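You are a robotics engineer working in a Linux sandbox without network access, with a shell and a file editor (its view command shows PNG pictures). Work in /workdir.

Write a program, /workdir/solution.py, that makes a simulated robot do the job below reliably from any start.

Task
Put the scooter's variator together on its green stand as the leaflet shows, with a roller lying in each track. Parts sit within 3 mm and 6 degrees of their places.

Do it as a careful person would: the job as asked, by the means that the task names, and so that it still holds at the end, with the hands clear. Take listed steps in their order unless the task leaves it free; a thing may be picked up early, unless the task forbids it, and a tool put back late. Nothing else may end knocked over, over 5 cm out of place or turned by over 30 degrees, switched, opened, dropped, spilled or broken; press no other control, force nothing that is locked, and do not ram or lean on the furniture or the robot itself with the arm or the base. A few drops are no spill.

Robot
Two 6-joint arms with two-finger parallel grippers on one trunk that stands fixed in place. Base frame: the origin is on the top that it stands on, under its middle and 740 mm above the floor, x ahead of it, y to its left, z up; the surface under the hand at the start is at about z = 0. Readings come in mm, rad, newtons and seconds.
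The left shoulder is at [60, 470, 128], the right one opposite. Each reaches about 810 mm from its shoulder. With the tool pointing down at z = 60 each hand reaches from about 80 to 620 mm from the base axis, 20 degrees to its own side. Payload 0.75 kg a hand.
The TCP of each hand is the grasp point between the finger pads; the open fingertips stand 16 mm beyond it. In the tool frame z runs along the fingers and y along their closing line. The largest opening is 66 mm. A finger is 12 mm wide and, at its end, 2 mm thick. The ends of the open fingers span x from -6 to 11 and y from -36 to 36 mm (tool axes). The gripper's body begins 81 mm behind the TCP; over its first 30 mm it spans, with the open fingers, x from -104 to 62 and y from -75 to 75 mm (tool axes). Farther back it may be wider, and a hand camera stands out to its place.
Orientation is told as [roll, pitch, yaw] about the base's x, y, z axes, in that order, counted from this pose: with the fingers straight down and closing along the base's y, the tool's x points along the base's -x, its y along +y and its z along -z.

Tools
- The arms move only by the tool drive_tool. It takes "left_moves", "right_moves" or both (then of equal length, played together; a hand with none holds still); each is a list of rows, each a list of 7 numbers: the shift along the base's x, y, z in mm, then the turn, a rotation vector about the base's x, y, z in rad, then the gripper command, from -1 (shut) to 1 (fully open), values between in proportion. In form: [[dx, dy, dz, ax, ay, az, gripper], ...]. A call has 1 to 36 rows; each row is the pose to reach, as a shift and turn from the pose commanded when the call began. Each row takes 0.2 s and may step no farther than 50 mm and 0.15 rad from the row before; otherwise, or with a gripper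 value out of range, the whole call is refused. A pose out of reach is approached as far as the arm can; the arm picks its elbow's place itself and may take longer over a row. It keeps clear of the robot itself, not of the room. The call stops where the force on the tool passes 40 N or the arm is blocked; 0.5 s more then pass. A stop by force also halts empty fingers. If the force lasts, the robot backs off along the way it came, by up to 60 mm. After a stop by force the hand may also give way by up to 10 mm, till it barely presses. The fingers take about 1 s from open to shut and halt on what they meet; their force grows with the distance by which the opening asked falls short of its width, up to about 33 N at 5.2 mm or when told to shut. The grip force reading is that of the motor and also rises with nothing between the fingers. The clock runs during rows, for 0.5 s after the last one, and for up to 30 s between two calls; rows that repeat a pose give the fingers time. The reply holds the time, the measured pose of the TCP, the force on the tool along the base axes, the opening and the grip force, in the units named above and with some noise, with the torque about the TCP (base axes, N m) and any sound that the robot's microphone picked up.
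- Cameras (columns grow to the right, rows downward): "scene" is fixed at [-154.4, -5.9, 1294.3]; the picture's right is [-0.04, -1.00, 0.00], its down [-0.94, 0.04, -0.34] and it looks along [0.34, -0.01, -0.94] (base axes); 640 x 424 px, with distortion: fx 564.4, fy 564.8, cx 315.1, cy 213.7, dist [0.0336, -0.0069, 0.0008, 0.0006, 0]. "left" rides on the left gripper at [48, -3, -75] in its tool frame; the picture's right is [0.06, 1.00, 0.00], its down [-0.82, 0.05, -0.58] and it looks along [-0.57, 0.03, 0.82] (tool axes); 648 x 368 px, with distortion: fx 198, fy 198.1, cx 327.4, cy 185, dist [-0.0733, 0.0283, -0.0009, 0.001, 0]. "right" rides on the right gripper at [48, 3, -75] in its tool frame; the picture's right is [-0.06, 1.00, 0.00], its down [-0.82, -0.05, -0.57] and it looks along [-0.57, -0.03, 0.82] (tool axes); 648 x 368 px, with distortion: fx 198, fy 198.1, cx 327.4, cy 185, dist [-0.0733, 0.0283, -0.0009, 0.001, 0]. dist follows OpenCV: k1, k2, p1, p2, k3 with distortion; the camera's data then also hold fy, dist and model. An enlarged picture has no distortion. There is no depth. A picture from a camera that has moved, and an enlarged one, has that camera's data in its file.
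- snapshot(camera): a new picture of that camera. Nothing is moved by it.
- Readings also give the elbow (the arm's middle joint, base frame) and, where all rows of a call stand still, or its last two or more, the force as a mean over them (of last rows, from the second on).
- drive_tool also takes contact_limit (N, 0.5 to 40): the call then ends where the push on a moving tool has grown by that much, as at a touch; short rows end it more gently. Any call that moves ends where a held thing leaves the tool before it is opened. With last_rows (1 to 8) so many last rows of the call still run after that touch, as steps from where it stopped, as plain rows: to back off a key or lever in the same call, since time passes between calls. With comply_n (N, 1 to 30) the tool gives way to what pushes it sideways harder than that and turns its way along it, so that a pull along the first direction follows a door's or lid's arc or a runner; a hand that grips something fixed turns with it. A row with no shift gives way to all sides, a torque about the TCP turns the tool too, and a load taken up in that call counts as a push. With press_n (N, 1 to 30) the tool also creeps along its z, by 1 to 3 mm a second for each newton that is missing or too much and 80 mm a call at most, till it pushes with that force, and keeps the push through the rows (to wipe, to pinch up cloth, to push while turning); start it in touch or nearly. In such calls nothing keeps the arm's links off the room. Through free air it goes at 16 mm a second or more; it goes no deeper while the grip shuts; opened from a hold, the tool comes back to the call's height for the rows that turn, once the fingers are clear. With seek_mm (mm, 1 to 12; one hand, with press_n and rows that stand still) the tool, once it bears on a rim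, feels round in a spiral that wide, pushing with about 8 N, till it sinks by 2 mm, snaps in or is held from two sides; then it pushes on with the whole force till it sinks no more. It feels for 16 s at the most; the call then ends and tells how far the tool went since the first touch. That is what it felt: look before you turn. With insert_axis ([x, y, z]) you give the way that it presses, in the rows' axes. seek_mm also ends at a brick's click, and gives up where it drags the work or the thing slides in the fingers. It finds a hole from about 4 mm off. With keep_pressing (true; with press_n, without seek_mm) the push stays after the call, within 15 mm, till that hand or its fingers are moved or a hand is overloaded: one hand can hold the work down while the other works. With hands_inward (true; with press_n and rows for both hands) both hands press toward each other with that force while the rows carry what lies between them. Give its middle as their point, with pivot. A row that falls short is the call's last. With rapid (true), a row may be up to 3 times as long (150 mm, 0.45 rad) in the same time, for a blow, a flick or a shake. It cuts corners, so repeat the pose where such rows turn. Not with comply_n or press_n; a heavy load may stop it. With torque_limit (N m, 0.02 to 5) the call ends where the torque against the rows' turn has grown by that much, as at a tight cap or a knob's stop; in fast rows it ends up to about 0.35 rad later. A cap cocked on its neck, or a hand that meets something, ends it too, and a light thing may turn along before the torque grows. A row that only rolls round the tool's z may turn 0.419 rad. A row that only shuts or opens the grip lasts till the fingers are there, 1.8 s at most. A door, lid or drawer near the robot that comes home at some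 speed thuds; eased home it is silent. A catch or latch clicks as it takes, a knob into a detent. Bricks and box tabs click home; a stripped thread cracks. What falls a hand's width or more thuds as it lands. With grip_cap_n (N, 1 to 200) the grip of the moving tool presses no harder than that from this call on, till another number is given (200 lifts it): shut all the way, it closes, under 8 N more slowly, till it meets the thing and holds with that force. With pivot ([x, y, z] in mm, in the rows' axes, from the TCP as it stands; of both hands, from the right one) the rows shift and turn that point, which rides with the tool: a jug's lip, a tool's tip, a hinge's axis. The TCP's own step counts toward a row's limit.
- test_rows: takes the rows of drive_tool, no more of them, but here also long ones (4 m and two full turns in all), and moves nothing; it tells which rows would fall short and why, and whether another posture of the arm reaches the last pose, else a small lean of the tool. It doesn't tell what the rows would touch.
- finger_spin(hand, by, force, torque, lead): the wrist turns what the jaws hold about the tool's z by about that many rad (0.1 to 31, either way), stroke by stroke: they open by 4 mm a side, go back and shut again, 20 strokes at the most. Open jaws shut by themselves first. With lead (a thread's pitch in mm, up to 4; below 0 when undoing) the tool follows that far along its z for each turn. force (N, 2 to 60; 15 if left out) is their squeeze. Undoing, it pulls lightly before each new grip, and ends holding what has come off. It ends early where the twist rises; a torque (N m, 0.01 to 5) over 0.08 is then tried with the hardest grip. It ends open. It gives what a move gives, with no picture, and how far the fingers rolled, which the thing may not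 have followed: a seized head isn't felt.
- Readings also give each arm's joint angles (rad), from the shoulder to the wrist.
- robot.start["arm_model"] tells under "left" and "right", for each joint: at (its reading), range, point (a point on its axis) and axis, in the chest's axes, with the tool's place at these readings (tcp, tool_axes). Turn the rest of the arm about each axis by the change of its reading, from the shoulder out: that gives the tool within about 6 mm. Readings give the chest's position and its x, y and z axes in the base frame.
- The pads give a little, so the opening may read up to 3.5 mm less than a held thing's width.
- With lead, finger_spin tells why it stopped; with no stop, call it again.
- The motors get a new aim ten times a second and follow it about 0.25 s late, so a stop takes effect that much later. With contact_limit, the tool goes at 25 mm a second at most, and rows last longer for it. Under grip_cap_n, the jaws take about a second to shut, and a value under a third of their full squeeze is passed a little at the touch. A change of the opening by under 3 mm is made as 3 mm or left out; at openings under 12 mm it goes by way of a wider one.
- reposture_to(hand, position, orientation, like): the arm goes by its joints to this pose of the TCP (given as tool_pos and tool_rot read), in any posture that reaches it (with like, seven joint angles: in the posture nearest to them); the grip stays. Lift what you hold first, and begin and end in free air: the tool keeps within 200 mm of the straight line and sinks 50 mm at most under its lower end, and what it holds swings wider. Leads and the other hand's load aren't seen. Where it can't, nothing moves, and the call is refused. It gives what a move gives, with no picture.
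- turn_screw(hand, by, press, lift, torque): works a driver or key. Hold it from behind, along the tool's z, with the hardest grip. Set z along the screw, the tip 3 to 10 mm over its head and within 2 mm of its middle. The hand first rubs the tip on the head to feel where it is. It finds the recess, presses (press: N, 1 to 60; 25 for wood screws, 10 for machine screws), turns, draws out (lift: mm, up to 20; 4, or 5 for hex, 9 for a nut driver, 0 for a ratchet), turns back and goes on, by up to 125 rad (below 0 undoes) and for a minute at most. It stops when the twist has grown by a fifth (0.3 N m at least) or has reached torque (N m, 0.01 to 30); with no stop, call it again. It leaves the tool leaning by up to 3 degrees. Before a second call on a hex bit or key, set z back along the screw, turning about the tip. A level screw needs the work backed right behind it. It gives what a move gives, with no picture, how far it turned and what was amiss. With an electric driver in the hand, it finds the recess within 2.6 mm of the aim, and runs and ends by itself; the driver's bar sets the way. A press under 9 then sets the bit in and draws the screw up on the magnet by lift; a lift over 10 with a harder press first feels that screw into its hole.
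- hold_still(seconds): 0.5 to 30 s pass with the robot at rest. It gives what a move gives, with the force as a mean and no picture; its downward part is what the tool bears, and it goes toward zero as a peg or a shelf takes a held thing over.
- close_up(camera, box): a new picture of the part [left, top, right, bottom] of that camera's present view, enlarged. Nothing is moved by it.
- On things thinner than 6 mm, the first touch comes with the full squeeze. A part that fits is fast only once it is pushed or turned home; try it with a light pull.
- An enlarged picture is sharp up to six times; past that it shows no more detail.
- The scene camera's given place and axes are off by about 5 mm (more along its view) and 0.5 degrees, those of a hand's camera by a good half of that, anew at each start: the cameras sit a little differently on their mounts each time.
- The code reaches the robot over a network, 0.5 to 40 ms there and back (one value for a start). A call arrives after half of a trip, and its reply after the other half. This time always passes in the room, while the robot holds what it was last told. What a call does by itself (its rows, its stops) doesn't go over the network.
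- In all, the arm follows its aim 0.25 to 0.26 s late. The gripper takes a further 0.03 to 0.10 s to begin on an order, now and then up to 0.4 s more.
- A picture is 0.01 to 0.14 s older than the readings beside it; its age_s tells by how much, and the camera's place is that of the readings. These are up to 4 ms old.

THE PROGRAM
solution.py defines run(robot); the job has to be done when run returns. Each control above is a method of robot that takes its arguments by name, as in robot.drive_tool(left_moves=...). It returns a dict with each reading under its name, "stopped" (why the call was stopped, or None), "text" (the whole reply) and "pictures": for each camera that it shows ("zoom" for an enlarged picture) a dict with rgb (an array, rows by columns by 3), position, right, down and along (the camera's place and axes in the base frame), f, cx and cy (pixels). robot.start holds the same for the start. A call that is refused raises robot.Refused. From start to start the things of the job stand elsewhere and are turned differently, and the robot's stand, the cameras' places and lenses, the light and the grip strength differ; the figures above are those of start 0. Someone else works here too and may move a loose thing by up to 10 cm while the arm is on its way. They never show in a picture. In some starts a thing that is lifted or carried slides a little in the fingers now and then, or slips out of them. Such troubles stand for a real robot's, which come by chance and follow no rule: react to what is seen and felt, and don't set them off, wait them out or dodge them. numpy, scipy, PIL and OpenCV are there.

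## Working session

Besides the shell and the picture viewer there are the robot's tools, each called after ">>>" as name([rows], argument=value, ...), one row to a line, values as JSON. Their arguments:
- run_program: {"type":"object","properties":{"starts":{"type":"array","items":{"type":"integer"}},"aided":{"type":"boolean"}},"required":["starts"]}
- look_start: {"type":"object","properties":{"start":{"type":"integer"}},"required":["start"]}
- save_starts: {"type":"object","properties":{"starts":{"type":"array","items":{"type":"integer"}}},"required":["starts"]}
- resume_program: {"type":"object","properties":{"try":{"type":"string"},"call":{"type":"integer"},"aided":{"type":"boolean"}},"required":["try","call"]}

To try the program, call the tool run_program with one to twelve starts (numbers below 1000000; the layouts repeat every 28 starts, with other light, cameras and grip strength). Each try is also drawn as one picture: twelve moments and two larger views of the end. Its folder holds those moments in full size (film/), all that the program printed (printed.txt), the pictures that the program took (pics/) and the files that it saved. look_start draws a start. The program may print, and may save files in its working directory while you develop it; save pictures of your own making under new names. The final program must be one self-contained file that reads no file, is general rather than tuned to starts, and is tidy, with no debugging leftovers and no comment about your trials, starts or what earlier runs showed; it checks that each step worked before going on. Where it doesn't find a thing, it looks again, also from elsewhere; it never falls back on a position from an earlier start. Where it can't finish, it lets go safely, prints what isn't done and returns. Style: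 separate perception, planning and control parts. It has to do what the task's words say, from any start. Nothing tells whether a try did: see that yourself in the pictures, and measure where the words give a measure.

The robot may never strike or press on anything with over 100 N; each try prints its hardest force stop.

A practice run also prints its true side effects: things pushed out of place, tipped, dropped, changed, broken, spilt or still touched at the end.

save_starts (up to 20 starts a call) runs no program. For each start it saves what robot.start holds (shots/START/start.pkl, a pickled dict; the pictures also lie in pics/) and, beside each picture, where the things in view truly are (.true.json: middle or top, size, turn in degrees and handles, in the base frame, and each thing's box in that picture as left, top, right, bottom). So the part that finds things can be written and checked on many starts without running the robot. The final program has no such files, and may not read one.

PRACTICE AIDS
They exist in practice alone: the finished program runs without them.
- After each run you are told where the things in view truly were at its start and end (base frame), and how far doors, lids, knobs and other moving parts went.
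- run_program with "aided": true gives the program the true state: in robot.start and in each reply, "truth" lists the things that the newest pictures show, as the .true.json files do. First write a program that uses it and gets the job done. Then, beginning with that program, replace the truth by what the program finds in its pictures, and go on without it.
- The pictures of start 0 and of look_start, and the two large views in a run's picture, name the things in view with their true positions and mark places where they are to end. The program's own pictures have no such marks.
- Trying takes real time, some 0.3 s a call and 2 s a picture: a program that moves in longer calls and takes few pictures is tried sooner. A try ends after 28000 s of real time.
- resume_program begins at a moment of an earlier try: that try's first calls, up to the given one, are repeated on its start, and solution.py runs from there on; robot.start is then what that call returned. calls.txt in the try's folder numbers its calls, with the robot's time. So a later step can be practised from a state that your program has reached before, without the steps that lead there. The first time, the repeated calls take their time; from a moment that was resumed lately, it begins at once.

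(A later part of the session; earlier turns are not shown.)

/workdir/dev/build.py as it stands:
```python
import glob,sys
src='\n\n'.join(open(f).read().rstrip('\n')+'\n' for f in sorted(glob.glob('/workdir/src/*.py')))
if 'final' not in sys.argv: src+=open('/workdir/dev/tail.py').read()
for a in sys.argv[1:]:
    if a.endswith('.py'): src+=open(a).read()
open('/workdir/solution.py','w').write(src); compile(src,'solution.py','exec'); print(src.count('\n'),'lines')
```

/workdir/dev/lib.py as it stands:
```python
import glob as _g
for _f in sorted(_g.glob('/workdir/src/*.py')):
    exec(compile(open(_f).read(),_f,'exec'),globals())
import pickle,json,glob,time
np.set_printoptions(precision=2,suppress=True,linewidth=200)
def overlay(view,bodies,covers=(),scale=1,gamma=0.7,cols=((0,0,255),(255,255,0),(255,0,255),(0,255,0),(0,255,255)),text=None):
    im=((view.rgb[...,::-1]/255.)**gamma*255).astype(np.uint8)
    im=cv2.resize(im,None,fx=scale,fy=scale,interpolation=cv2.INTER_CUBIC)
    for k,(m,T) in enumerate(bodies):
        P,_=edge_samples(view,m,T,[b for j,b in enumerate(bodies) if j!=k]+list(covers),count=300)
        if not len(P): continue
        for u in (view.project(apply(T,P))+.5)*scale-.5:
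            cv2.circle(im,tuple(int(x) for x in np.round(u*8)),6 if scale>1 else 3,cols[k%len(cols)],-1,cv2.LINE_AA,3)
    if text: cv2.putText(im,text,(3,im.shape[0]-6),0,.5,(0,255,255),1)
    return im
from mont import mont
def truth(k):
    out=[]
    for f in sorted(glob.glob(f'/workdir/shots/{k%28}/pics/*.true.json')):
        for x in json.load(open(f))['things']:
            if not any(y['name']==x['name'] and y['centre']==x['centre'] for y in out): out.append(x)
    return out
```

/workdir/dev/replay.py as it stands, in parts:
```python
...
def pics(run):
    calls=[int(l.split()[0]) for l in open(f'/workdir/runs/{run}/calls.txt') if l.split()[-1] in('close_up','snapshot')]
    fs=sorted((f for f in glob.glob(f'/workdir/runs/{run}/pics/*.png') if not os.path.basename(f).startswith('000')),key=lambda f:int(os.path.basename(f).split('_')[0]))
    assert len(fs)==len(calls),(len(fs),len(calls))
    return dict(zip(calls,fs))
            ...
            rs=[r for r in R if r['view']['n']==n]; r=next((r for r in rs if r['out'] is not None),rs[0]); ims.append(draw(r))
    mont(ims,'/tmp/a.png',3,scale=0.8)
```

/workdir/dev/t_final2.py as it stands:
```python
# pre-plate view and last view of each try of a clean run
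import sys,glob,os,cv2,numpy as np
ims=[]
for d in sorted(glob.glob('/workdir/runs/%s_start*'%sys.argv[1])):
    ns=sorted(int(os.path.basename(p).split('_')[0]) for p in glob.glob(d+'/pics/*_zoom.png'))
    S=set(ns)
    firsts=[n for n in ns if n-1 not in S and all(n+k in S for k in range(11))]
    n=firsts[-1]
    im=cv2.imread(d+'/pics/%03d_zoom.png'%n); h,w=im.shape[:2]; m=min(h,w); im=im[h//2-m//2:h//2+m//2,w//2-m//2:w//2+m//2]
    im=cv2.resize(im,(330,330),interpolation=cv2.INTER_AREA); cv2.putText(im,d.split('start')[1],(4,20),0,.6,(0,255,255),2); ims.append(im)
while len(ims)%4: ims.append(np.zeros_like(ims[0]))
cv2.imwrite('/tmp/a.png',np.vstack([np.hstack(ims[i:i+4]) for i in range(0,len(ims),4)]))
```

```bash
cd /workdir && cat src/i_arm.py; cat dev/tail.py | head -120
```

```text
# ----------------------------------------------------------------------------------------------
# Control: one arm with soft, sticking joints, its fingers and its camera
# ----------------------------------------------------------------------------------------------

FULL_OPENING = 66.
BIAS_LIMITS = np.array([5, 15, 12, 6, 7, 6]) / 1000
SHOULDER, WRIST, TIPS = np.eye(6)[1], np.eye(6)[3:], np.zeros(3)


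class Trouble(Exception):
    """A step did not work out."""


class Arm:
    """Moves the hand (origin midway between the fingertips) to true poses in the pulley's frame."""

    def __init__(self, robot, side, calibration):
        self.robot, self.side, self.calibration = robot, side, calibration
        self.chain = calibration.chains[side]
        self.hand_in_camera = inv(calibration.mounts[side]) @ shift(5, 0, 13)
        self.lens = View(robot.start['pictures'][side])
        self.opening, self.bias, self.finger_score = FULL_OPENING, np.zeros(6), 0.5
        self.held = self.grasp = None
        self.note(robot.start)
        self.command = self.q + self.resistance(self.q)[0]

    def note(self, reply):
        self.q, self.width = self.chain.joints_of(reply), reply[self.side + '_width']

    def camera(self, q=None):
        return self.calibration.camera(self.side, self.q if q is None else q)

    def hand(self, q=None):
        return self.camera(q) @ self.hand_in_camera

    def shoulder(self):
        return apply(self.calibration.base, self.chain.points[1])

    def hub(self):
        """A point in free air from which the hand gets everywhere."""
        return apply(self.calibration.base, [260, np.sign(self.chain.points[1, 1]) * 130, 150])

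    def rest(self):
        """Where the hand waits, out of the other's way."""
        return self.calibration.base @ pose(DOWN, [290, np.sign(self.chain.points[1, 1]) * 400, 220])

    def joints_for(self, hand, near=None):
        """The joint readings at which the hand truly has this pose; None if it is out of reach."""
        offsets = self.calibration.offsets[self.side]
        tool = inv(self.calibration.base) @ hand @ inv(self.calibration.mounts[self.side] @ self.hand_in_camera)
        q = self.chain.upright_posture(tool) if near is None else self.chain.solve(tool, near + offsets)
        return None if q is None else q - offsets

    def posture(self, hand):
        """The joint readings for a pose that has been planned, or that lies close by the hand."""
        q = self.joints_for(hand)
        if q is None and np.linalg.norm((hand - self.hand())[:3, 3]) < 60:
            q = self.joints_for(hand, self.q)
        if q is None:
            raise Trouble(f"a pose is out of the {self.side} arm's reach")
        return q

    def resistance(self, q):
        """How far the command has to lead each joint: against its load, and against its friction."""
        levers = -self.chain.jacobian(q)[1][5] / 100
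        load = np.array([0, 5.2, 0, 0, 0, 0]) - levers * [0, 5.2, 3.7, 6, 5.5, 0]
        friction = np.array([5.2, 0, 0, 3, 3.1, 6.5]) + np.abs(levers) * [0, 2.9, 3.05, 0, 0, 0]
        return load / 1000 + self.bias, friction / 1000

    def learn(self, lag):
        self.bias = np.clip(self.bias + lag, -BIAS_LIMITS, BIAS_LIMITS)

    def rows_for(self, commands):
        """Rows for drive_tool through these joint commands, none too long, each with its command."""
        rows, last = [], self.command
        for command in commands:
            step = pose_step(inv(self.chain.forward(last)) @ self.chain.forward(command))
            count = int(1 + max(np.linalg.norm(step[:3]) / 0.145, np.linalg.norm(step[3:]) / 48))
            rows += [last + (command - last) * k / count for k in range(1, count + 1)]
            last = command
        return rows

    def moves_to(self, tools):
        origin, grip = self.chain.forward(self.command), float(np.clip(2 * self.opening / FULL_OPENING - 1, -1, 1))
        return {self.side + '_moves': [[*(tool[:3, 3] - origin[:3, 3]).tolist(), *rotvec(tool @ inv(origin)).tolist(), grip]
                                       for tool in tools]}

    def send(self, commands):
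        rows = self.rows_for(commands)
        for first in range(0, len(rows), 36):
            reply = self.robot.drive_tool(**self.moves_to(map(self.chain.forward, rows[first:first + 36])))
            self.note(reply)
            self.command = rows[first:first + 36][-1]
            if reply['stopped'] or any('out of reach' in key for key in reply):
                self.command = self.q + self.resistance(self.q)[0]
                raise Trouble(f"the {self.side} arm was stopped: {reply['stopped'] or 'it can go no farther'}")

    def follow(self, path):
        """Runs through these joint readings, one a row, and leaves each joint at rest in its play."""
        commands, last, lead = [], self.q, np.zeros(6)
        for q in path:
            load, friction = self.resistance(q)
            if np.abs(q - last).max() > 1e-6:
                lead = np.clip((q - last) / 0.0005, -1, 1) * (np.abs(q - last) > 0.0002)
            commands.append(q + load + lead * friction)
            last = q
        self.send(commands + [commands[-1], last + load])

    def line(self, start, goal, slow=0.):
        """Joint readings along a straight line between two sets of them; the last `slow` mm go slowly."""
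        a, b = self.hand(start)[:3, 3], self.hand(goal)[:3, 3]
        length = max(np.linalg.norm(b - a), 1e-6)
        turn = 4 * max(np.linalg.norm(rotvec(inv(self.hand(q)) @ self.hand(q + (goal - start) / 4)))
                       for q in (start, (start + goal) / 2))
        share = max(1 - slow / length, 0)
        fast, gentle = int(np.ceil(share * max(length / 38, turn / 0.125))), int(np.ceil(min(slow, length) / 3))
        path = []
        for t in np.r_[np.linspace(0, share, fast + 1)[1:], np.linspace(share, 1, gentle + 1)[1:]]:
            between = start + (goal - start) * t
            q = self.joints_for(pose(self.hand(between)[:3, :3], a + (b - a) * t), between)
            path.append(between if q is None or np.abs(q - between).max() > 0.7 else q)
        return path

    def path_through(self, goals, slow=0.):
        path = [self.q]
        for k, goal in enumerate(goals, 1):
            q = self.posture(goal)
            path += self.line(path[-1], q, slow if k == len(goals) else 0) + [q] * (k < len(goals))
        return path[1:]

    def accepts(self, *goals):
        """Whether the robot will let the hand pass through these poses, even if it strays towards the mast or its foot."""
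        def strayed(tool):
            nearest = min(-tool[:2, 3], self.chain.points[0, :2] - tool[:2, 3], key=np.linalg.norm)
            return shift(*6 * unit(nearest)) @ tool
        path = self.path_through(goals, HOVER + 12)[::-1]
        tools = [self.chain.forward(q + self.resistance(q)[0]) for q in path[::len(path) // 36 + 1][::-1]]
        return not any('fall short' in key for key in self.robot.test_rows(**self.moves_to(map(strayed, tools))))

    def go(self, *goals, slow=0.):
        """Moves along straight lines through these poses."""
        self.follow(self.path_through(goals, slow))
        if np.linalg.norm(self.hand()[:3, 3] - goals[-1][:3, 3]) > 20:
            raise Trouble(f'the {self.side} hand did not get where it should')

    def come_down(self, *goals):
        """Ends a way with a slow descent in free air, and learns from it how far the joints sag."""
        above = raised(goals[-1], 12)
        self.go(*goals[:-1], above, goals[-1], slow=13)
        aim = self.posture(goals[-1])
        moved = np.abs(aim - self.posture(above)) > 0.006
        self.learn(0.5 * (aim - self.q) * moved)

    def height_over(self, goal, point):
        return (apply(self.hand(), point) - apply(goal, point))[2]

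    def dipped(self, by):
        """The joint readings once the shoulder alone has lowered the hand by this much."""
        return self.q + SHOULDER * 0.01 * by / (self.hand() - self.hand(self.q + 0.01 * SHOULDER))[2, 3]

    def miss(self, goal, point, q):
        """How far a point that rides with the hand is from plumb over its place, and the turn lacking (mm at 30 mm)."""
        hand = self.hand(q)
        return np.r_[(apply(goal, point) - apply(hand, point))[:2], 30 * rotvec(goal @ inv(hand))[2]]

    def wrist_step(self, goal, point, q):
        """The change of the wrist's joints, which stick least, that makes up for the miss at these readings."""
        miss = self.miss(goal, point, q)
        slopes = np.array([miss - self.miss(goal, point, q + 1e-4 * joint) for joint in WRIST]) / 1e-4
        return np.linalg.solve(slopes @ slopes.T + 20 * np.eye(3), slopes @ miss) @ WRIST

    def sway(self, q, swing, pace, count):
        """Sways the wrist ever less widely about these readings, which frees it, and a part, from friction."""
        load, friction = self.resistance(q)
        middle = q + load + SHOULDER * friction * (q[1] > self.q[1] + 0.001)
        offsets = [(1 - k / count) * np.sign(np.cos(k * pace + np.radians([-45, 45, 135]))) for k in range(count + 1)]
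        self.send([middle + swing * (offset * [0.8, 1, 1.2]) @ WRIST for offset in offsets] + [q + load])

    def trim(self, goal, point, q):
        aim = self.q + self.wrist_step(goal, point, q)
        self.sway(aim, 0.017, np.pi, 10)
        self.learn(0.3 * np.clip(aim - self.q, -0.004, 0.004) * WRIST.sum(0))

    def align(self, goal, point, tolerance, over=0.):
        """Sets the hand `over` a goal so that a point that rides with it gets there by the shoulder alone."""
        for attempt in range(10):
            height = self.height_over(goal, point)
            q = self.dipped(height * (over > 0))
            tilt, miss = angle_between(self.hand()[:3, 2], goal[:3, 2]), self.miss(goal, point, q)
            if np.linalg.norm(miss[:2]) > 4 or tilt > 0.04 or (over and not -3 < height - over < 5):
                self.come_down(raised(goal, over))
            elif np.linalg.norm(miss) > tolerance * (1 + attempt / 4):
                self.trim(goal, point, q)
            else:
                return
        raise Trouble(f'the {self.side} hand does not settle where it should')

    def dip(self, goal, point):
        """Lowers a point that rides with the hand by the shoulder alone, so that no other joint jerks it aside."""
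        height = self.height_over(goal, point)
        self.follow(np.linspace(self.q, self.dipped(height), int(abs(height) / 2.5) + 2)[1:])

    def lower(self, goal, point):
        """Takes a point that rides with the hand slowly to its place, turning only in the arm's own plane."""
        axis = self.calibration.base[:3, :3] @ self.chain.frames(self.q)[2][1]
        hand = turned(self.hand(), rot(axis * (axis @ rotvec(goal @ inv(self.hand())))))
        self.go(shift(*(apply(goal, point) - apply(hand, point))) @ hand, slow=100)

    def touch_down(self, goal):
        """Lowers the fingertips to a goal, urging them on if friction holds them a little short of it."""
        self.lower(goal, TIPS)
        short = self.height_over(goal, TIPS)
        if 1.8 < short < 8:
            self.dip(raised(goal, -min(0.6 * short, 2.5)), TIPS)

    def ease_in(self, goal, point):
        """Presses lightly and sways while a held part stands on an edge short of its goal; tells whether it is there."""
        for swing in (0.018, 0.027):
            height = self.height_over(goal, point)
            if height > 1.8:
                q = self.dipped(min(height, 4))
                self.sway(q + self.wrist_step(goal, point, self.dipped(1)), swing, np.pi / 2, 16)
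                if 3.5 < self.height_over(goal, point) < height - 2:
                    self.lower(goal, point)
        return self.height_over(goal, point) < 1.8

    def lift(self, by):
        """Raises the hand by this much, or as nearly as the arm reaches."""
        goals = (raised(self.hand(), share * by) for share in (1, 0.7, 0.4))
        goal = next((goal for goal in goals if self.joints_for(goal) is not None), None)
        if goal is not None:
            self.go(goal)

    def jump(self, q):
        """Goes to these joint readings in free air by the robot's own way, which also makes the command known."""
        q = q + self.resistance(q)[0]
        tool = self.chain.forward(q)
        angles = Rotation.from_matrix(tool[:3, :3] @ DOWN).as_euler('xyz')
        reply = self.robot.reposture_to(hand=self.side, position=tool[:3, 3].tolist(),
                                        orientation=angles.tolist(), like=np.insert(q, 2, 0).tolist())
        self.note(reply)
        self.command = q

    def settle(self):
        """Waits for the arm, which after a wide move comes to rest later than its readings do."""
        self.note(self.robot.hold_still(seconds=3))

    def back_off(self):
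        """Gets the hand up into free air and the command known again."""
        if self.hand()[2, 3] < 125:
            self.lift(35)
        self.bias = np.zeros(6)
        self.jump(self.q)

    def load(self):
        return [self.held] if self.held else []

    def let_go(self, spare):
        """Opens the fingers by this much; gives the part where it is left."""
        part, self.held = Part(self.held.kind, self.hand() @ self.held.pose), None
        self.grip(self.grasp.width + spare)
        return part

    def grip(self, opening):
        self.opening = opening
        self.send([self.command])

    def look(self, point=None, radius=None):
        """An enlarged picture that shows `radius` mm round a point, or else the whole view."""
        camera, size = self.camera(), self.lens.size
        if point is None:
            picture = self.robot.snapshot(camera=self.side)['pictures'][self.side]
        else:
            seen = apply(inv(camera), point)
            half = size / size[1] * np.clip(radius * self.lens.f[1] / max(seen[2], 1), size[1] / 12, size[1] / 2)
            middle = np.clip(self.lens.project(seen), half, size - half)
            box = np.round(np.r_[middle - half, middle + half]).astype(int).tolist()
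            picture = self.robot.close_up(camera=self.side, box=box)['pictures']['zoom']
        view = View(picture)
        view.pose, view.covers = camera, [(finger_mesh(self.width), self.hand_in_camera)]
        return view

    def measure_fingers(self):
        if self.finger_score < 0.9:
            fit = find_fingers(self.look(self.hand()[:3, 3], 33), self.hand_in_camera, self.width)
            if fit.score > self.finger_score:
                self.hand_in_camera, self.finger_score = fit.pose, fit.score

    def look_at_held(self, others=()):
        """Notes how the part lies in the fingers now; tells whether it was seen there."""
        kind, expected = self.held
        for radius in (6, 15) * (self.width > 5):
            view = self.look(apply(self.hand(), expected[:3, 3]), RADII[kind] + radius)
            place = find_held(view, kind, self.hand(), expected, others, radius)
            if place is not None:
                self.held = Part(kind, place)
                return True
        return False


# ================= DEV TAIL =================
import time as _t, pickle as _p, traceback as _tb, sys as _sys
np.set_printoptions(precision=2, suppress=True, linewidth=220)
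_LOG = {'t0': _t.time(), 'n': 0, 'time': 0, 'rec': []}
def _log(*a):
    with open('log.txt', 'a') as f: f.write('%3d %5.0f ' % (_LOG['n'], _LOG['time']) + ' '.join(str(x) for x in a) + '\n')
class _Spy:
    def __init__(s, r): s._r = r; s.start = r.start; s.Refused = r.Refused
    def __getattr__(s, n):
        f = getattr(s._r, n)
        def g(**k):
            _LOG['n'] += 1
            r = f(**k)
            _LOG['time'] = r.get('time_s', _LOG['time']); _LOG['last'] = r
            if r.get('stopped'): _log('STOPPED', r['stopped'])
            if n != 'test_rows' and 'out of reach' in r.get('text', ''): _log('SHORT', [k for k in r if 'reach' in k], r['text'].split('out of reach')[-1][:130])
            if n == 'test_rows' and 'every row is in reach' not in r['text']: _log('test_rows', r['text'].split('(')[-1][:90].replace('\n', ' | '))
            snd = [l for l in r.get('text', '').split('\n') if 'sound' in l.lower() or 'heard' in l.lower()]
            if snd: _log('SOUND', snd)
            return r
        return g
def _vw(v): return dict(n=v.n, pose=v.pose, f=v.f, centre=v.centre, dist=v.dist, width=v.width, hic=v.covers[0][1])
def _wrap(owner, name, after):
    f = getattr(owner, name) if isinstance(owner, type) else owner[name]
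    def g(*a, **k):
        r = f(*a, **k); after(r, *a, **k); return r
    setattr(owner, name, g) if isinstance(owner, type) else owner.__setitem__(name, g)
def _f(v, n=1): return '(' + ','.join('%.*f' % (n, x) for x in v) + ')'
def _d(a): return np.degrees(a)
def _parts(o): return [(next((k for k, m in MESHES.items() if m is b[0]), 'pulley'), b[1]) for b in o]
def _look(v, arm, *a): v.n = _LOG['n']; v.width = arm.width; _LOG['view'] = v
_wrap(Arm, 'look', _look)
def _rec(r, v, kind, spot, scene, known=None):
    _LOG['rec'].append(dict(op='rec', view=_vw(v), kind=kind, spot=spot, known=known, out=r and r.pose, others=_parts(scene.bodies())))
    _log('rec' if known is None else 'hov', kind, _f(spot, 0), '->', None if r is None else (_f(r.pose[:3, 3]) + ' z' + _f(r.pose[:3, 2]) + ' yaw %.0f' % _d(heading(r.pose[:, 0]))), 'fit %.2f %d col %.2f' % _LOG['fit'])
_wrap(globals(), 'recognise', _rec)
_wrap(globals(), 'is_part', lambda r, c, fit: _LOG.__setitem__('fit', (fit.score, fit.count, c) if fit else (0, 0, 0)))
def _held(r, v, kind, hand, exp, others, rad):
    _LOG['rec'].append(dict(op='held', view=_vw(v), kind=kind, hand=hand, exp=exp, out=None if r is None else hand @ r))
    _log('held' + '@' * bool(others), kind, None if r is None else ('d' + _f(r[:3, 3] - exp[:3, 3]) + ' turn' + _f(_d(rotvec(r @ inv(exp))))), 'w', v.width, 'best %.2f' % max(_LOG['m'][-(2 if kind == 'roller' else 6):]))
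_wrap(globals(), 'find_held', _held)
_wrap(globals(), 'match', lambda r, *a, **k: (_LOG.setdefault('m', []).append(r.score), _LOG.__setitem__('mf', r), _LOG.setdefault('mfs', []).append(r)))
def _seated(r, v, seat, others):
    f = max(_LOG['mfs'][-2:], key=lambda f: f.score); _LOG['rec'].append(dict(op='seat', view=_vw(v), kind=seat.kind, seat=seat.pose, out=f.pose, ok=r, others=_parts(others)))
    _log('seat', seat.kind, r, _f(pose_step(inv(seat.pose) @ f.pose)[3:]), _f(_d(rotvec(inv(seat.pose) @ f.pose))), 'best %.2f n %d' % (f.score, f.count))
_wrap(globals(), 'is_seated', _seated)
def _stray(r, v, kind, spot, scene, known=None):
    _LOG['rec'].append(dict(op='stray', view=_vw(v), kind=kind, spot=spot, known=known, out=r and r.pose, others=_parts(scene.bodies()), seated=set(scene.seated)))
    _log('stray' if known is None else 'hovstray', kind, _f(spot, 0), '->', None if r is None else (_f(r.pose[:3, 3]) + ' z' + _f(r.pose[:3, 2])), 'fit %.2f %d col %.2f' % _LOG['fit'])
_wrap(globals(), 'find_stray', _stray)
def _again(r, v, part, scene):
    if on_pulley(part.pose[:3, 3]): _LOG['fit'] = (_LOG['refit'].score, _LOG['refit'].count, 0); _stray(r, v, part.kind, part.pose[:3, 3], scene, part.pose)
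_wrap(globals(), 'find_again', _again); _wrap(globals(), 'refit', lambda r, *a: _LOG.__setitem__('refit', r))
def _leaf(r, v): _LOG['rec'].append(dict(op='leaf', view=_vw(v), out=r)); _log('leaflet', None if r is None else (r[:2, 3], _d(rotvec(r))[2]))
_wrap(globals(), 'find_leaflet', _leaf)
_wrap(globals(), 'find_fingers', lambda r, *a: _log('fingers %.2f' % r.score, inv(r.pose)[:3, 3]))
def _sight(r, job, arm, v, fit):
    _LOG['rec'].append(dict(op='sight', view=_vw(v), kind='pulley', out=fit.pose))
    res = job.calibration.misfit(*job.calibration.sightings[-1])[0] * Calibration.NOISE if r else None
    _log('sight', arm.side, r, '%.2f %d' % (fit.score, fit.count), 'miss', apply(fit.pose, [0, 0, 60]) - [0, 0, 60], _d(rotvec(fit.pose)), 'left', None if res is None else res[3:], 'all', _f([np.linalg.norm(job.calibration.misfit(*s)[0]) for s in job.calibration.sightings]))
_wrap(Scout, 'take_sighting', _sight)
def _tp(r, v, place, others, meshes):
    _LOG['tp'] = r; _LOG['rec'].append(dict(op='track', view=_vw(v), kind='pulley', out=r.pose, place=place, others=_parts(others)))
    if not is_pulley(r): _log(' LOST %.2f %d' % (r.score, r.count))
_wrap(globals(), 'track_pulley', _tp)
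def _fp(r, job, arm):
    f = _LOG['tp']
    _log(' pulley', _f(job.scene.pulley[:3, 3]), '%.1f' % _d(heading(job.scene.pulley[:, 0])), '%.2f %d' % (f.score, f.count))
_wrap(Scout, 'follow_pulley', _fp)
def _plan(r, job, part, seat, *a):
    p = r[0]; _log('PLAN', part.kind, p.arm.side, 'lean %.0f open %.0f cost %.2f' % (_d(p.grasp.lean), p.grasp.opening, p.grasp.cost), 'tips', _f(p.grasp.hand[:3, 3], 0), 'spot', p.spot is not None and _f(p.spot, 0), 'way', len(r[1]))
_wrap(Job, 'choose_plan', _plan)
_wrap(Arm, 'come_down', lambda r, arm, *g: _log(' down', _f(arm.hand()[:3, 3] - g[-1][:3, 3]), 'bias', _f(arm.bias * 1000, 0)))
def _st(name): return lambda r, arm, g, p, *a: _log(' ' + name, _f(apply(arm.hand(), p) - apply(g, p)), 'z %.1f' % arm.hand()[2, 3], 'F', _f(_LOG['last'][arm.side + '_force'], 0))
_wrap(Arm, 'align', lambda r, arm, g, p, tol, over=0: _log(' align', _f(arm.miss(g, p, arm.dipped(arm.height_over(g, p) * (over > 0)))), '%.1f' % arm.height_over(g, p), _f(_d(rotvec(arm.hand() @ inv(g))))))
_wrap(Arm, 'trim', lambda r, arm, g, p, q: _log(' trim', _f(arm.miss(g, p, np.r_[q[:3], arm.q[3:]]), 2)))
_wrap(Arm, 'lower', _st('lower')); _wrap(Arm, 'dip', _st('dip'))
def _sw(r, arm, q, swing, pace, count):
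    if pace < 3: _log(' SWAY', swing, 'z %.1f' % arm.hand()[2, 3], _f((arm.hand() - arm.hand(q))[:3, 3]))
_wrap(Arm, 'sway', _sw)
_wrap(Job, 'push_home', lambda r, job, arm, seat, rel: _log(' HOME', seat.kind, r))
_wrap(Arm, 'send', lambda r, arm, c: _LOG.setdefault('sends', []).append((_LOG['n'], arm.side, np.array(c), arm.q, arm.bias.copy(), np.r_[_LOG['last'][arm.side + '_moment'], _LOG['last'][arm.side + '_force']])))
_wrap(Arm, 'grip', lambda r, arm, o: _log(' grip %.1f -> %.1f' % (o, arm.width)))
_print = print
def print(*a): _log('PRINT', *a); _print(*a)
_run = run
def run(robot):
    try: _run(_Spy(robot))
    except Exception: _log(_tb.format_exc()); _print(_tb.format_exc()[-700:])
    _p.dump(_LOG['rec'], open('rec.pkl', 'wb')); _p.dump(_LOG.get('sends'), open('sends.pkl', 'wb')); _log('END real %.0f' % (_t.time() - _LOG['t0']))
```

```bash
cd /workdir && for s in 312 311 315 314 319; do echo $s: $(grep -n reposture runs/047_start$s/calls.txt | awk '{printf "%s@%s ", $1,$2}'); done; cat dev/replay.py | head -30; ls runs/047_start312/film
```

```text
312: 1:1@2.0 2:2@3.1 171:171@231.3 199:199@275.9 207:207@290.3
311: 1:1@1.7 2:2@2.7 231:231@310.3
315: 1:1@1.6 2:2@2.8 147:147@191.9 152:152@201.3
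314: 1:1@1.4 2:2@2.5 80:80@72.1
319: 1:1@1.7 2:2@2.8 62:62@65.0
from lib import *
import sys,os
def load(run):
    R=pickle.load(open(f'/workdir/runs/{run}/rec.pkl','rb'))
    for r in R: r['run']=run
    return R
import functools
@functools.lru_cache(None)
def pics(run):
    calls=[int(l.split()[0]) for l in open(f'/workdir/runs/{run}/calls.txt') if l.split()[-1] in('close_up','snapshot')]
    fs=sorted((f for f in glob.glob(f'/workdir/runs/{run}/pics/*.png') if not os.path.basename(f).startswith('000')),key=lambda f:int(os.path.basename(f).split('_')[0]))
    assert len(fs)==len(calls),(len(fs),len(calls))
    return dict(zip(calls,fs))
def view_of(r):
    d=r['view']; f=pics(r['run'])[d['n']]
    P=d['pose']; v=View(dict(rgb=cv2.imread(f)[...,::-1].copy(),f=d['f'][0],fy=d['f'][1],cx=d['centre'][0],cy=d['centre'][1],dist=d['dist'],position=P[:3,3],right=P[:3,0],down=P[:3,1],along=P[:3,2]))
    v.covers=[(finger_mesh(d['width']),d['hic'])]; return v
def M(kind): return PULLEY if kind=='pulley' else MESHES[kind]
def others_of(r): return [(M(k),T) for k,T in r.get('others',[])]
def scene_of(r):
    s=Scene(); o=r.get('others',[]); s.loose=[Part(k,T) for k,T in o if k!='pulley']; s.pulley=next((T for k,T in o if k=='pulley'),np.eye(4)); return s
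def draw(r,v=None,out='same',text=''):
    v=v or view_of(r); out=r['out'] if isinstance(out,str) else out
    b=[(M(r['kind']),inv(v.pose)@out)] if out is not None and 'kind' in r else []
    im=overlay(v,b,v.covers+[(m,inv(v.pose)@T) for m,T in others_of(r)],text=f"{r['run']} {r['view']['n']} {r['op']} {r.get('kind')} {text}")
    if 'spot' in r: cv2.drawMarker(im,tuple(int(x) for x in v.pixels_of(r['spot'])),(255,0,255),cv2.MARKER_CROSS,10)
    return im
if __name__=='__main__':
    ims=[]
    for a in sys.argv[1:]:
00_0s.png
01_24s.png
02_52s.png
03_85s.png
04_113s.png
05_150s.png
06_190s.png
07_240s.png
08_305s.png
09_401s.png
10_501s.png
11_602s.png
```

```bash
cd /workdir/dev && cat > t_before.py <<'E'
# the last picture before given calls, and the first after: t_before.py RUN:n,n ...
from replay import *
ims=[]
for a in sys.argv[1:]:
    run,ns=a.split(':'); P=pics(run)
    for n in map(int,ns.split(',')):
        b=max(k for k in P if k<n)
        im=cv2.imread(P[b]); h,w=im.shape[:2]; m=min(h,w); im=im[h//2-m//2:h//2+m//2,w//2-m//2:w//2+m//2]
        im=cv2.resize(im,(330,330)); cv2.putText(im,'%s %d'%(run[-3:],b),(4,20),0,.6,(0,255,255),2); ims.append(im)
while len(ims)%4: ims.append(np.zeros_like(ims[0]))
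cv2.imwrite('/tmp/a.png',np.vstack([np.hstack(ims[i:i+4]) for i in range(0,len(ims),4)]))
E
python t_before.py 047_start312:171,199,207 047_start311:231 047_start315:147,152 047_start314:80 047_start319:62; sed -n '160,215p' ../runs/047_start312/calls.txt | awk '{printf "%s:%s@%s ", $1,$4,$2}' | sed 's/drive_tool/D/g; s/close_up/c/g; s/test_rows/t/g'
```

```text
160:D@214.3 161:c@214.3 162:c@214.3 163:t@215.0 164:D@221.2 165:c@221.2 166:t@222.3 167:D@224.9 168:D@227.6 169:D@229.2 170:D@230.6 171:reposture_to@231.3 172:t@231.6 173:D@236.4 174:c@236.4 175:D@240.4 176:D@243.3 177:D@246.0 178:D@247.5 179:D@248.4 180:D@249.8 181:D@255.8 182:c@255.9 183:c@255.9 184:D@258.2 185:c@258.2 186:c@258.3 187:D@260.0 188:c@260.0 189:D@261.4 190:D@262.9 191:c@262.9 192:c@262.9 193:t@263.5 194:D@268.4 195:c@268.4 196:D@272.4 197:D@273.9 198:D@275.2 199:reposture_to@275.9 200:t@276.9 201:D@279.4 202:c@279.5 203:D@283.9 204:D@286.6 205:D@288.3 206:D@289.6 207:reposture_to@290.3 208:t@291.4 209:D@293.7 210:c@293.8 211:t@295.4 212:D@298.6 213:c@298.6 214:t@300.3 215:t@300.5 
```

View /tmp/a.png

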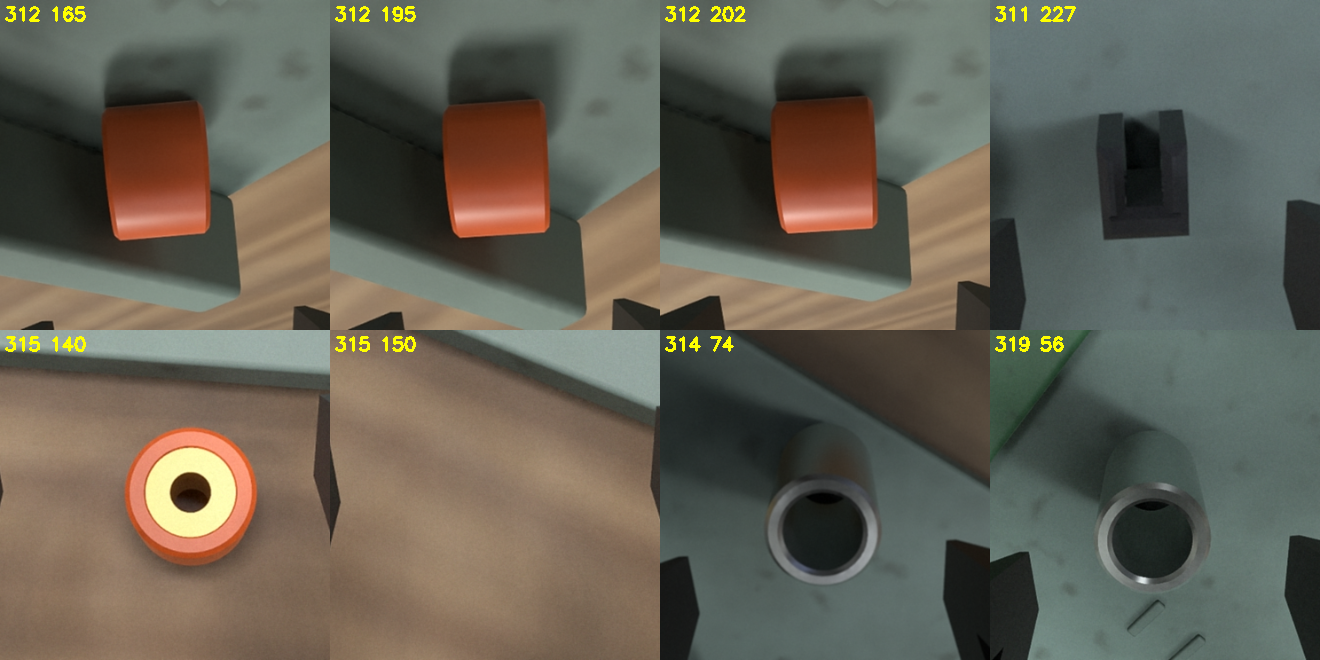

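```bash
cd /workdir/dev && sed -n '222,246p' ../runs/047_start311/calls.txt | awk '{printf "%s:%s@%s ", $1,$4,$2}' | sed 's/drive_tool/D/g; s/close_up/c/g; s/test_rows/t/g'; echo; for s in 314 319; do n=$(grep reposture ../runs/047_start$s/calls.txt | sed -n 3p | cut -d' ' -f1); sed -n "$((n-8)),$((n+16))p" ../runs/047_start$s/calls.txt | awk '{printf "%s:%s@%s ", $1,$4,$2}' | sed 's/drive_tool/D/g; s/close_up/c/g; s/test_rows/t/g'; echo; done; python t_before.py 047_start311:228,235,236,240,244,248,252,256
```

```text
222:D@297.0 223:c@297.0 224:c@297.0 225:t@297.5 226:D@302.9 227:c@302.9 228:D@306.9 229:D@308.2 230:D@309.6 231:reposture_to@310.3 232:t@312.3 233:D@315.4 234:c@315.4 235:t@318.3 236:D@320.6 237:D@323.1 238:D@324.0 239:D@325.4 240:D@330.6 241:c@330.6 242:D@332.5 243:D@333.4 244:D@334.7 245:t@335.1 246:D@338.3 
72:t@56.9 73:D@60.2 74:c@60.2 75:D@64.2 76:D@66.9 77:D@68.2 78:D@70.0 79:D@71.3 80:reposture_to@72.1 81:t@72.2 82:D@74.0 83:D@75.5 84:c@75.5 85:c@75.5 86:c@75.6 87:t@78.0 88:D@80.9 89:c@80.9 90:D@86.4 91:D@89.0 92:D@91.9 93:D@92.8 94:D@93.9 95:D@97.0 96:c@97.0 
54:t@50.1 55:D@54.2 56:c@54.3 57:D@58.5 58:D@61.0 59:D@62.0 60:D@63.1 61:D@64.3 62:reposture_to@65.0 63:t@65.2 64:D@66.8 65:D@68.3 66:c@68.4 67:c@68.5 68:c@68.5 69:t@72.8 70:D@75.8 71:c@75.8 72:D@83.0 73:D@85.5 74:D@86.5 75:D@87.7 76:D@92.8 77:c@92.8 78:D@94.8 
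```

View /tmp/a.png

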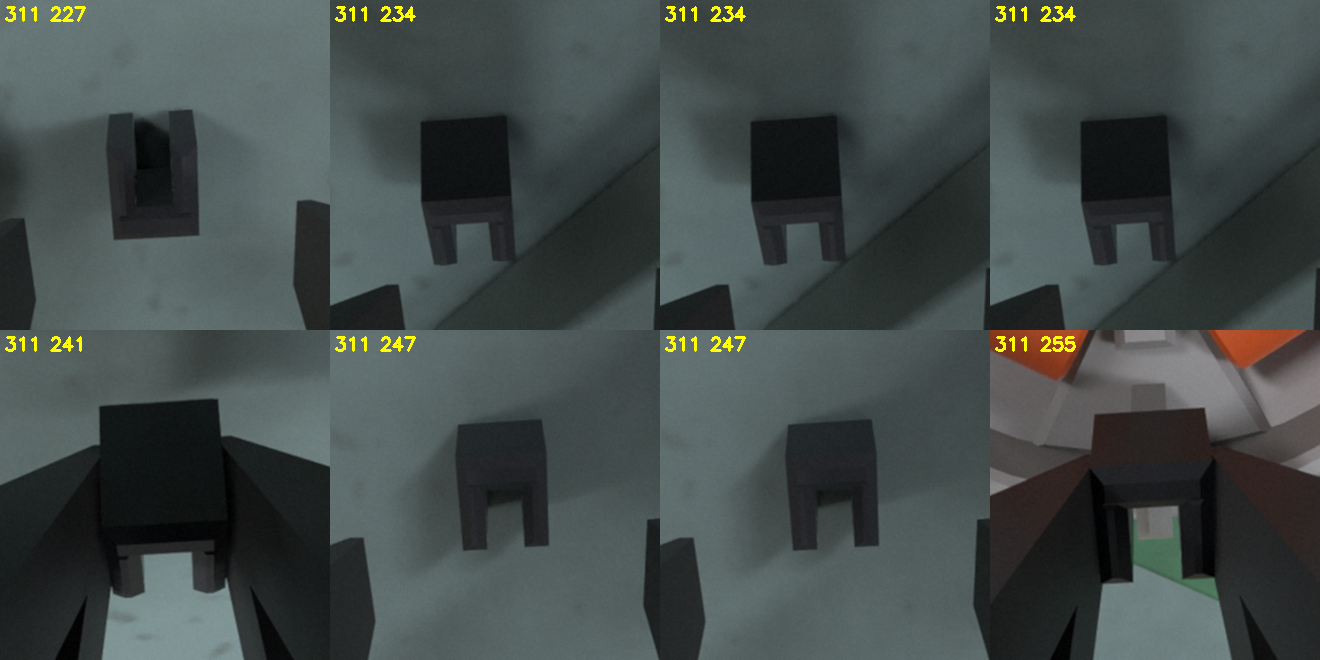

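```bash
cd /workdir/runs && for f in 0{27,28,32,36,40,42,43,44,46}_start*/log.txt; do grep -h "PRINT Setback" $f | sed 's/^ *[0-9]* *[0-9]* PRINT Setback: //' | cut -c1-60; done | sort | uniq -c | sort -rn; for f in 0{36,40,42,43,44,46}_start*/log.txt; do if grep -q "do not get round" $f; then echo == $f; grep -B6 "do not get round" $f | cut -c1-150; fi; done | head -80
```

```text
     26 the right arm was stopped: it can go no farther
     25 a roller is not where it was
     19 the pulley is not where it was
     14 there is no way to take a roller
     12 no loose roller is in sight
     12 a slide is not where it was
     12 a boss is not where it was
      6 there is no way to take a boss
      6 the right hand did not get where it should
      4 the right arm was stopped: stopped in row 3 (right hand): th
      3 the right arm was stopped: stopped in row 5 (right hand): th
      2 there is no way to take a plate
      2 the right hand does not settle where it should
      2 the right arm was stopped: stopped in row 12 (right hand): t
      2 the fingers missed a roller
      1 the right arm was stopped: stopped in row 9 (right hand): th
      1 the right arm was stopped: stopped in row 8 (right hand): th
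      1 the right arm was stopped: stopped in row 6 (right hand): th
      1 the right arm was stopped: stopped in row 18 (right hand): t
      1 the fingers missed a slide
      1 the fingers do not get round a roller
      1 a pose is out of the right arm's reach
== 044_start288/log.txt
173   236 PLAN roller right lean 30 open 25 cost 0.78 tips (-75,253,21) spot False way 1
174   240  down (-2.2,0.1,-0.7) bias (0,-5,-2,0,1,-0)
175   242  trim (0.38,-1.53,0.02)
175   242  align (0.3,-1.2,0.0) 0.3 (0.6,-0.4,-0.0)
176   245  lower (-0.8,0.9,6.3) z 27.4 F (-3,-9,-2)
177   247  dip (-0.5,1.2,6.1) z 24.7 F (2,5,-0)
177   247 PRINT Setback: the fingers do not get round a roller
```

```bash
cd /workdir && python dev/build.py
```

```text
2136 lines
```

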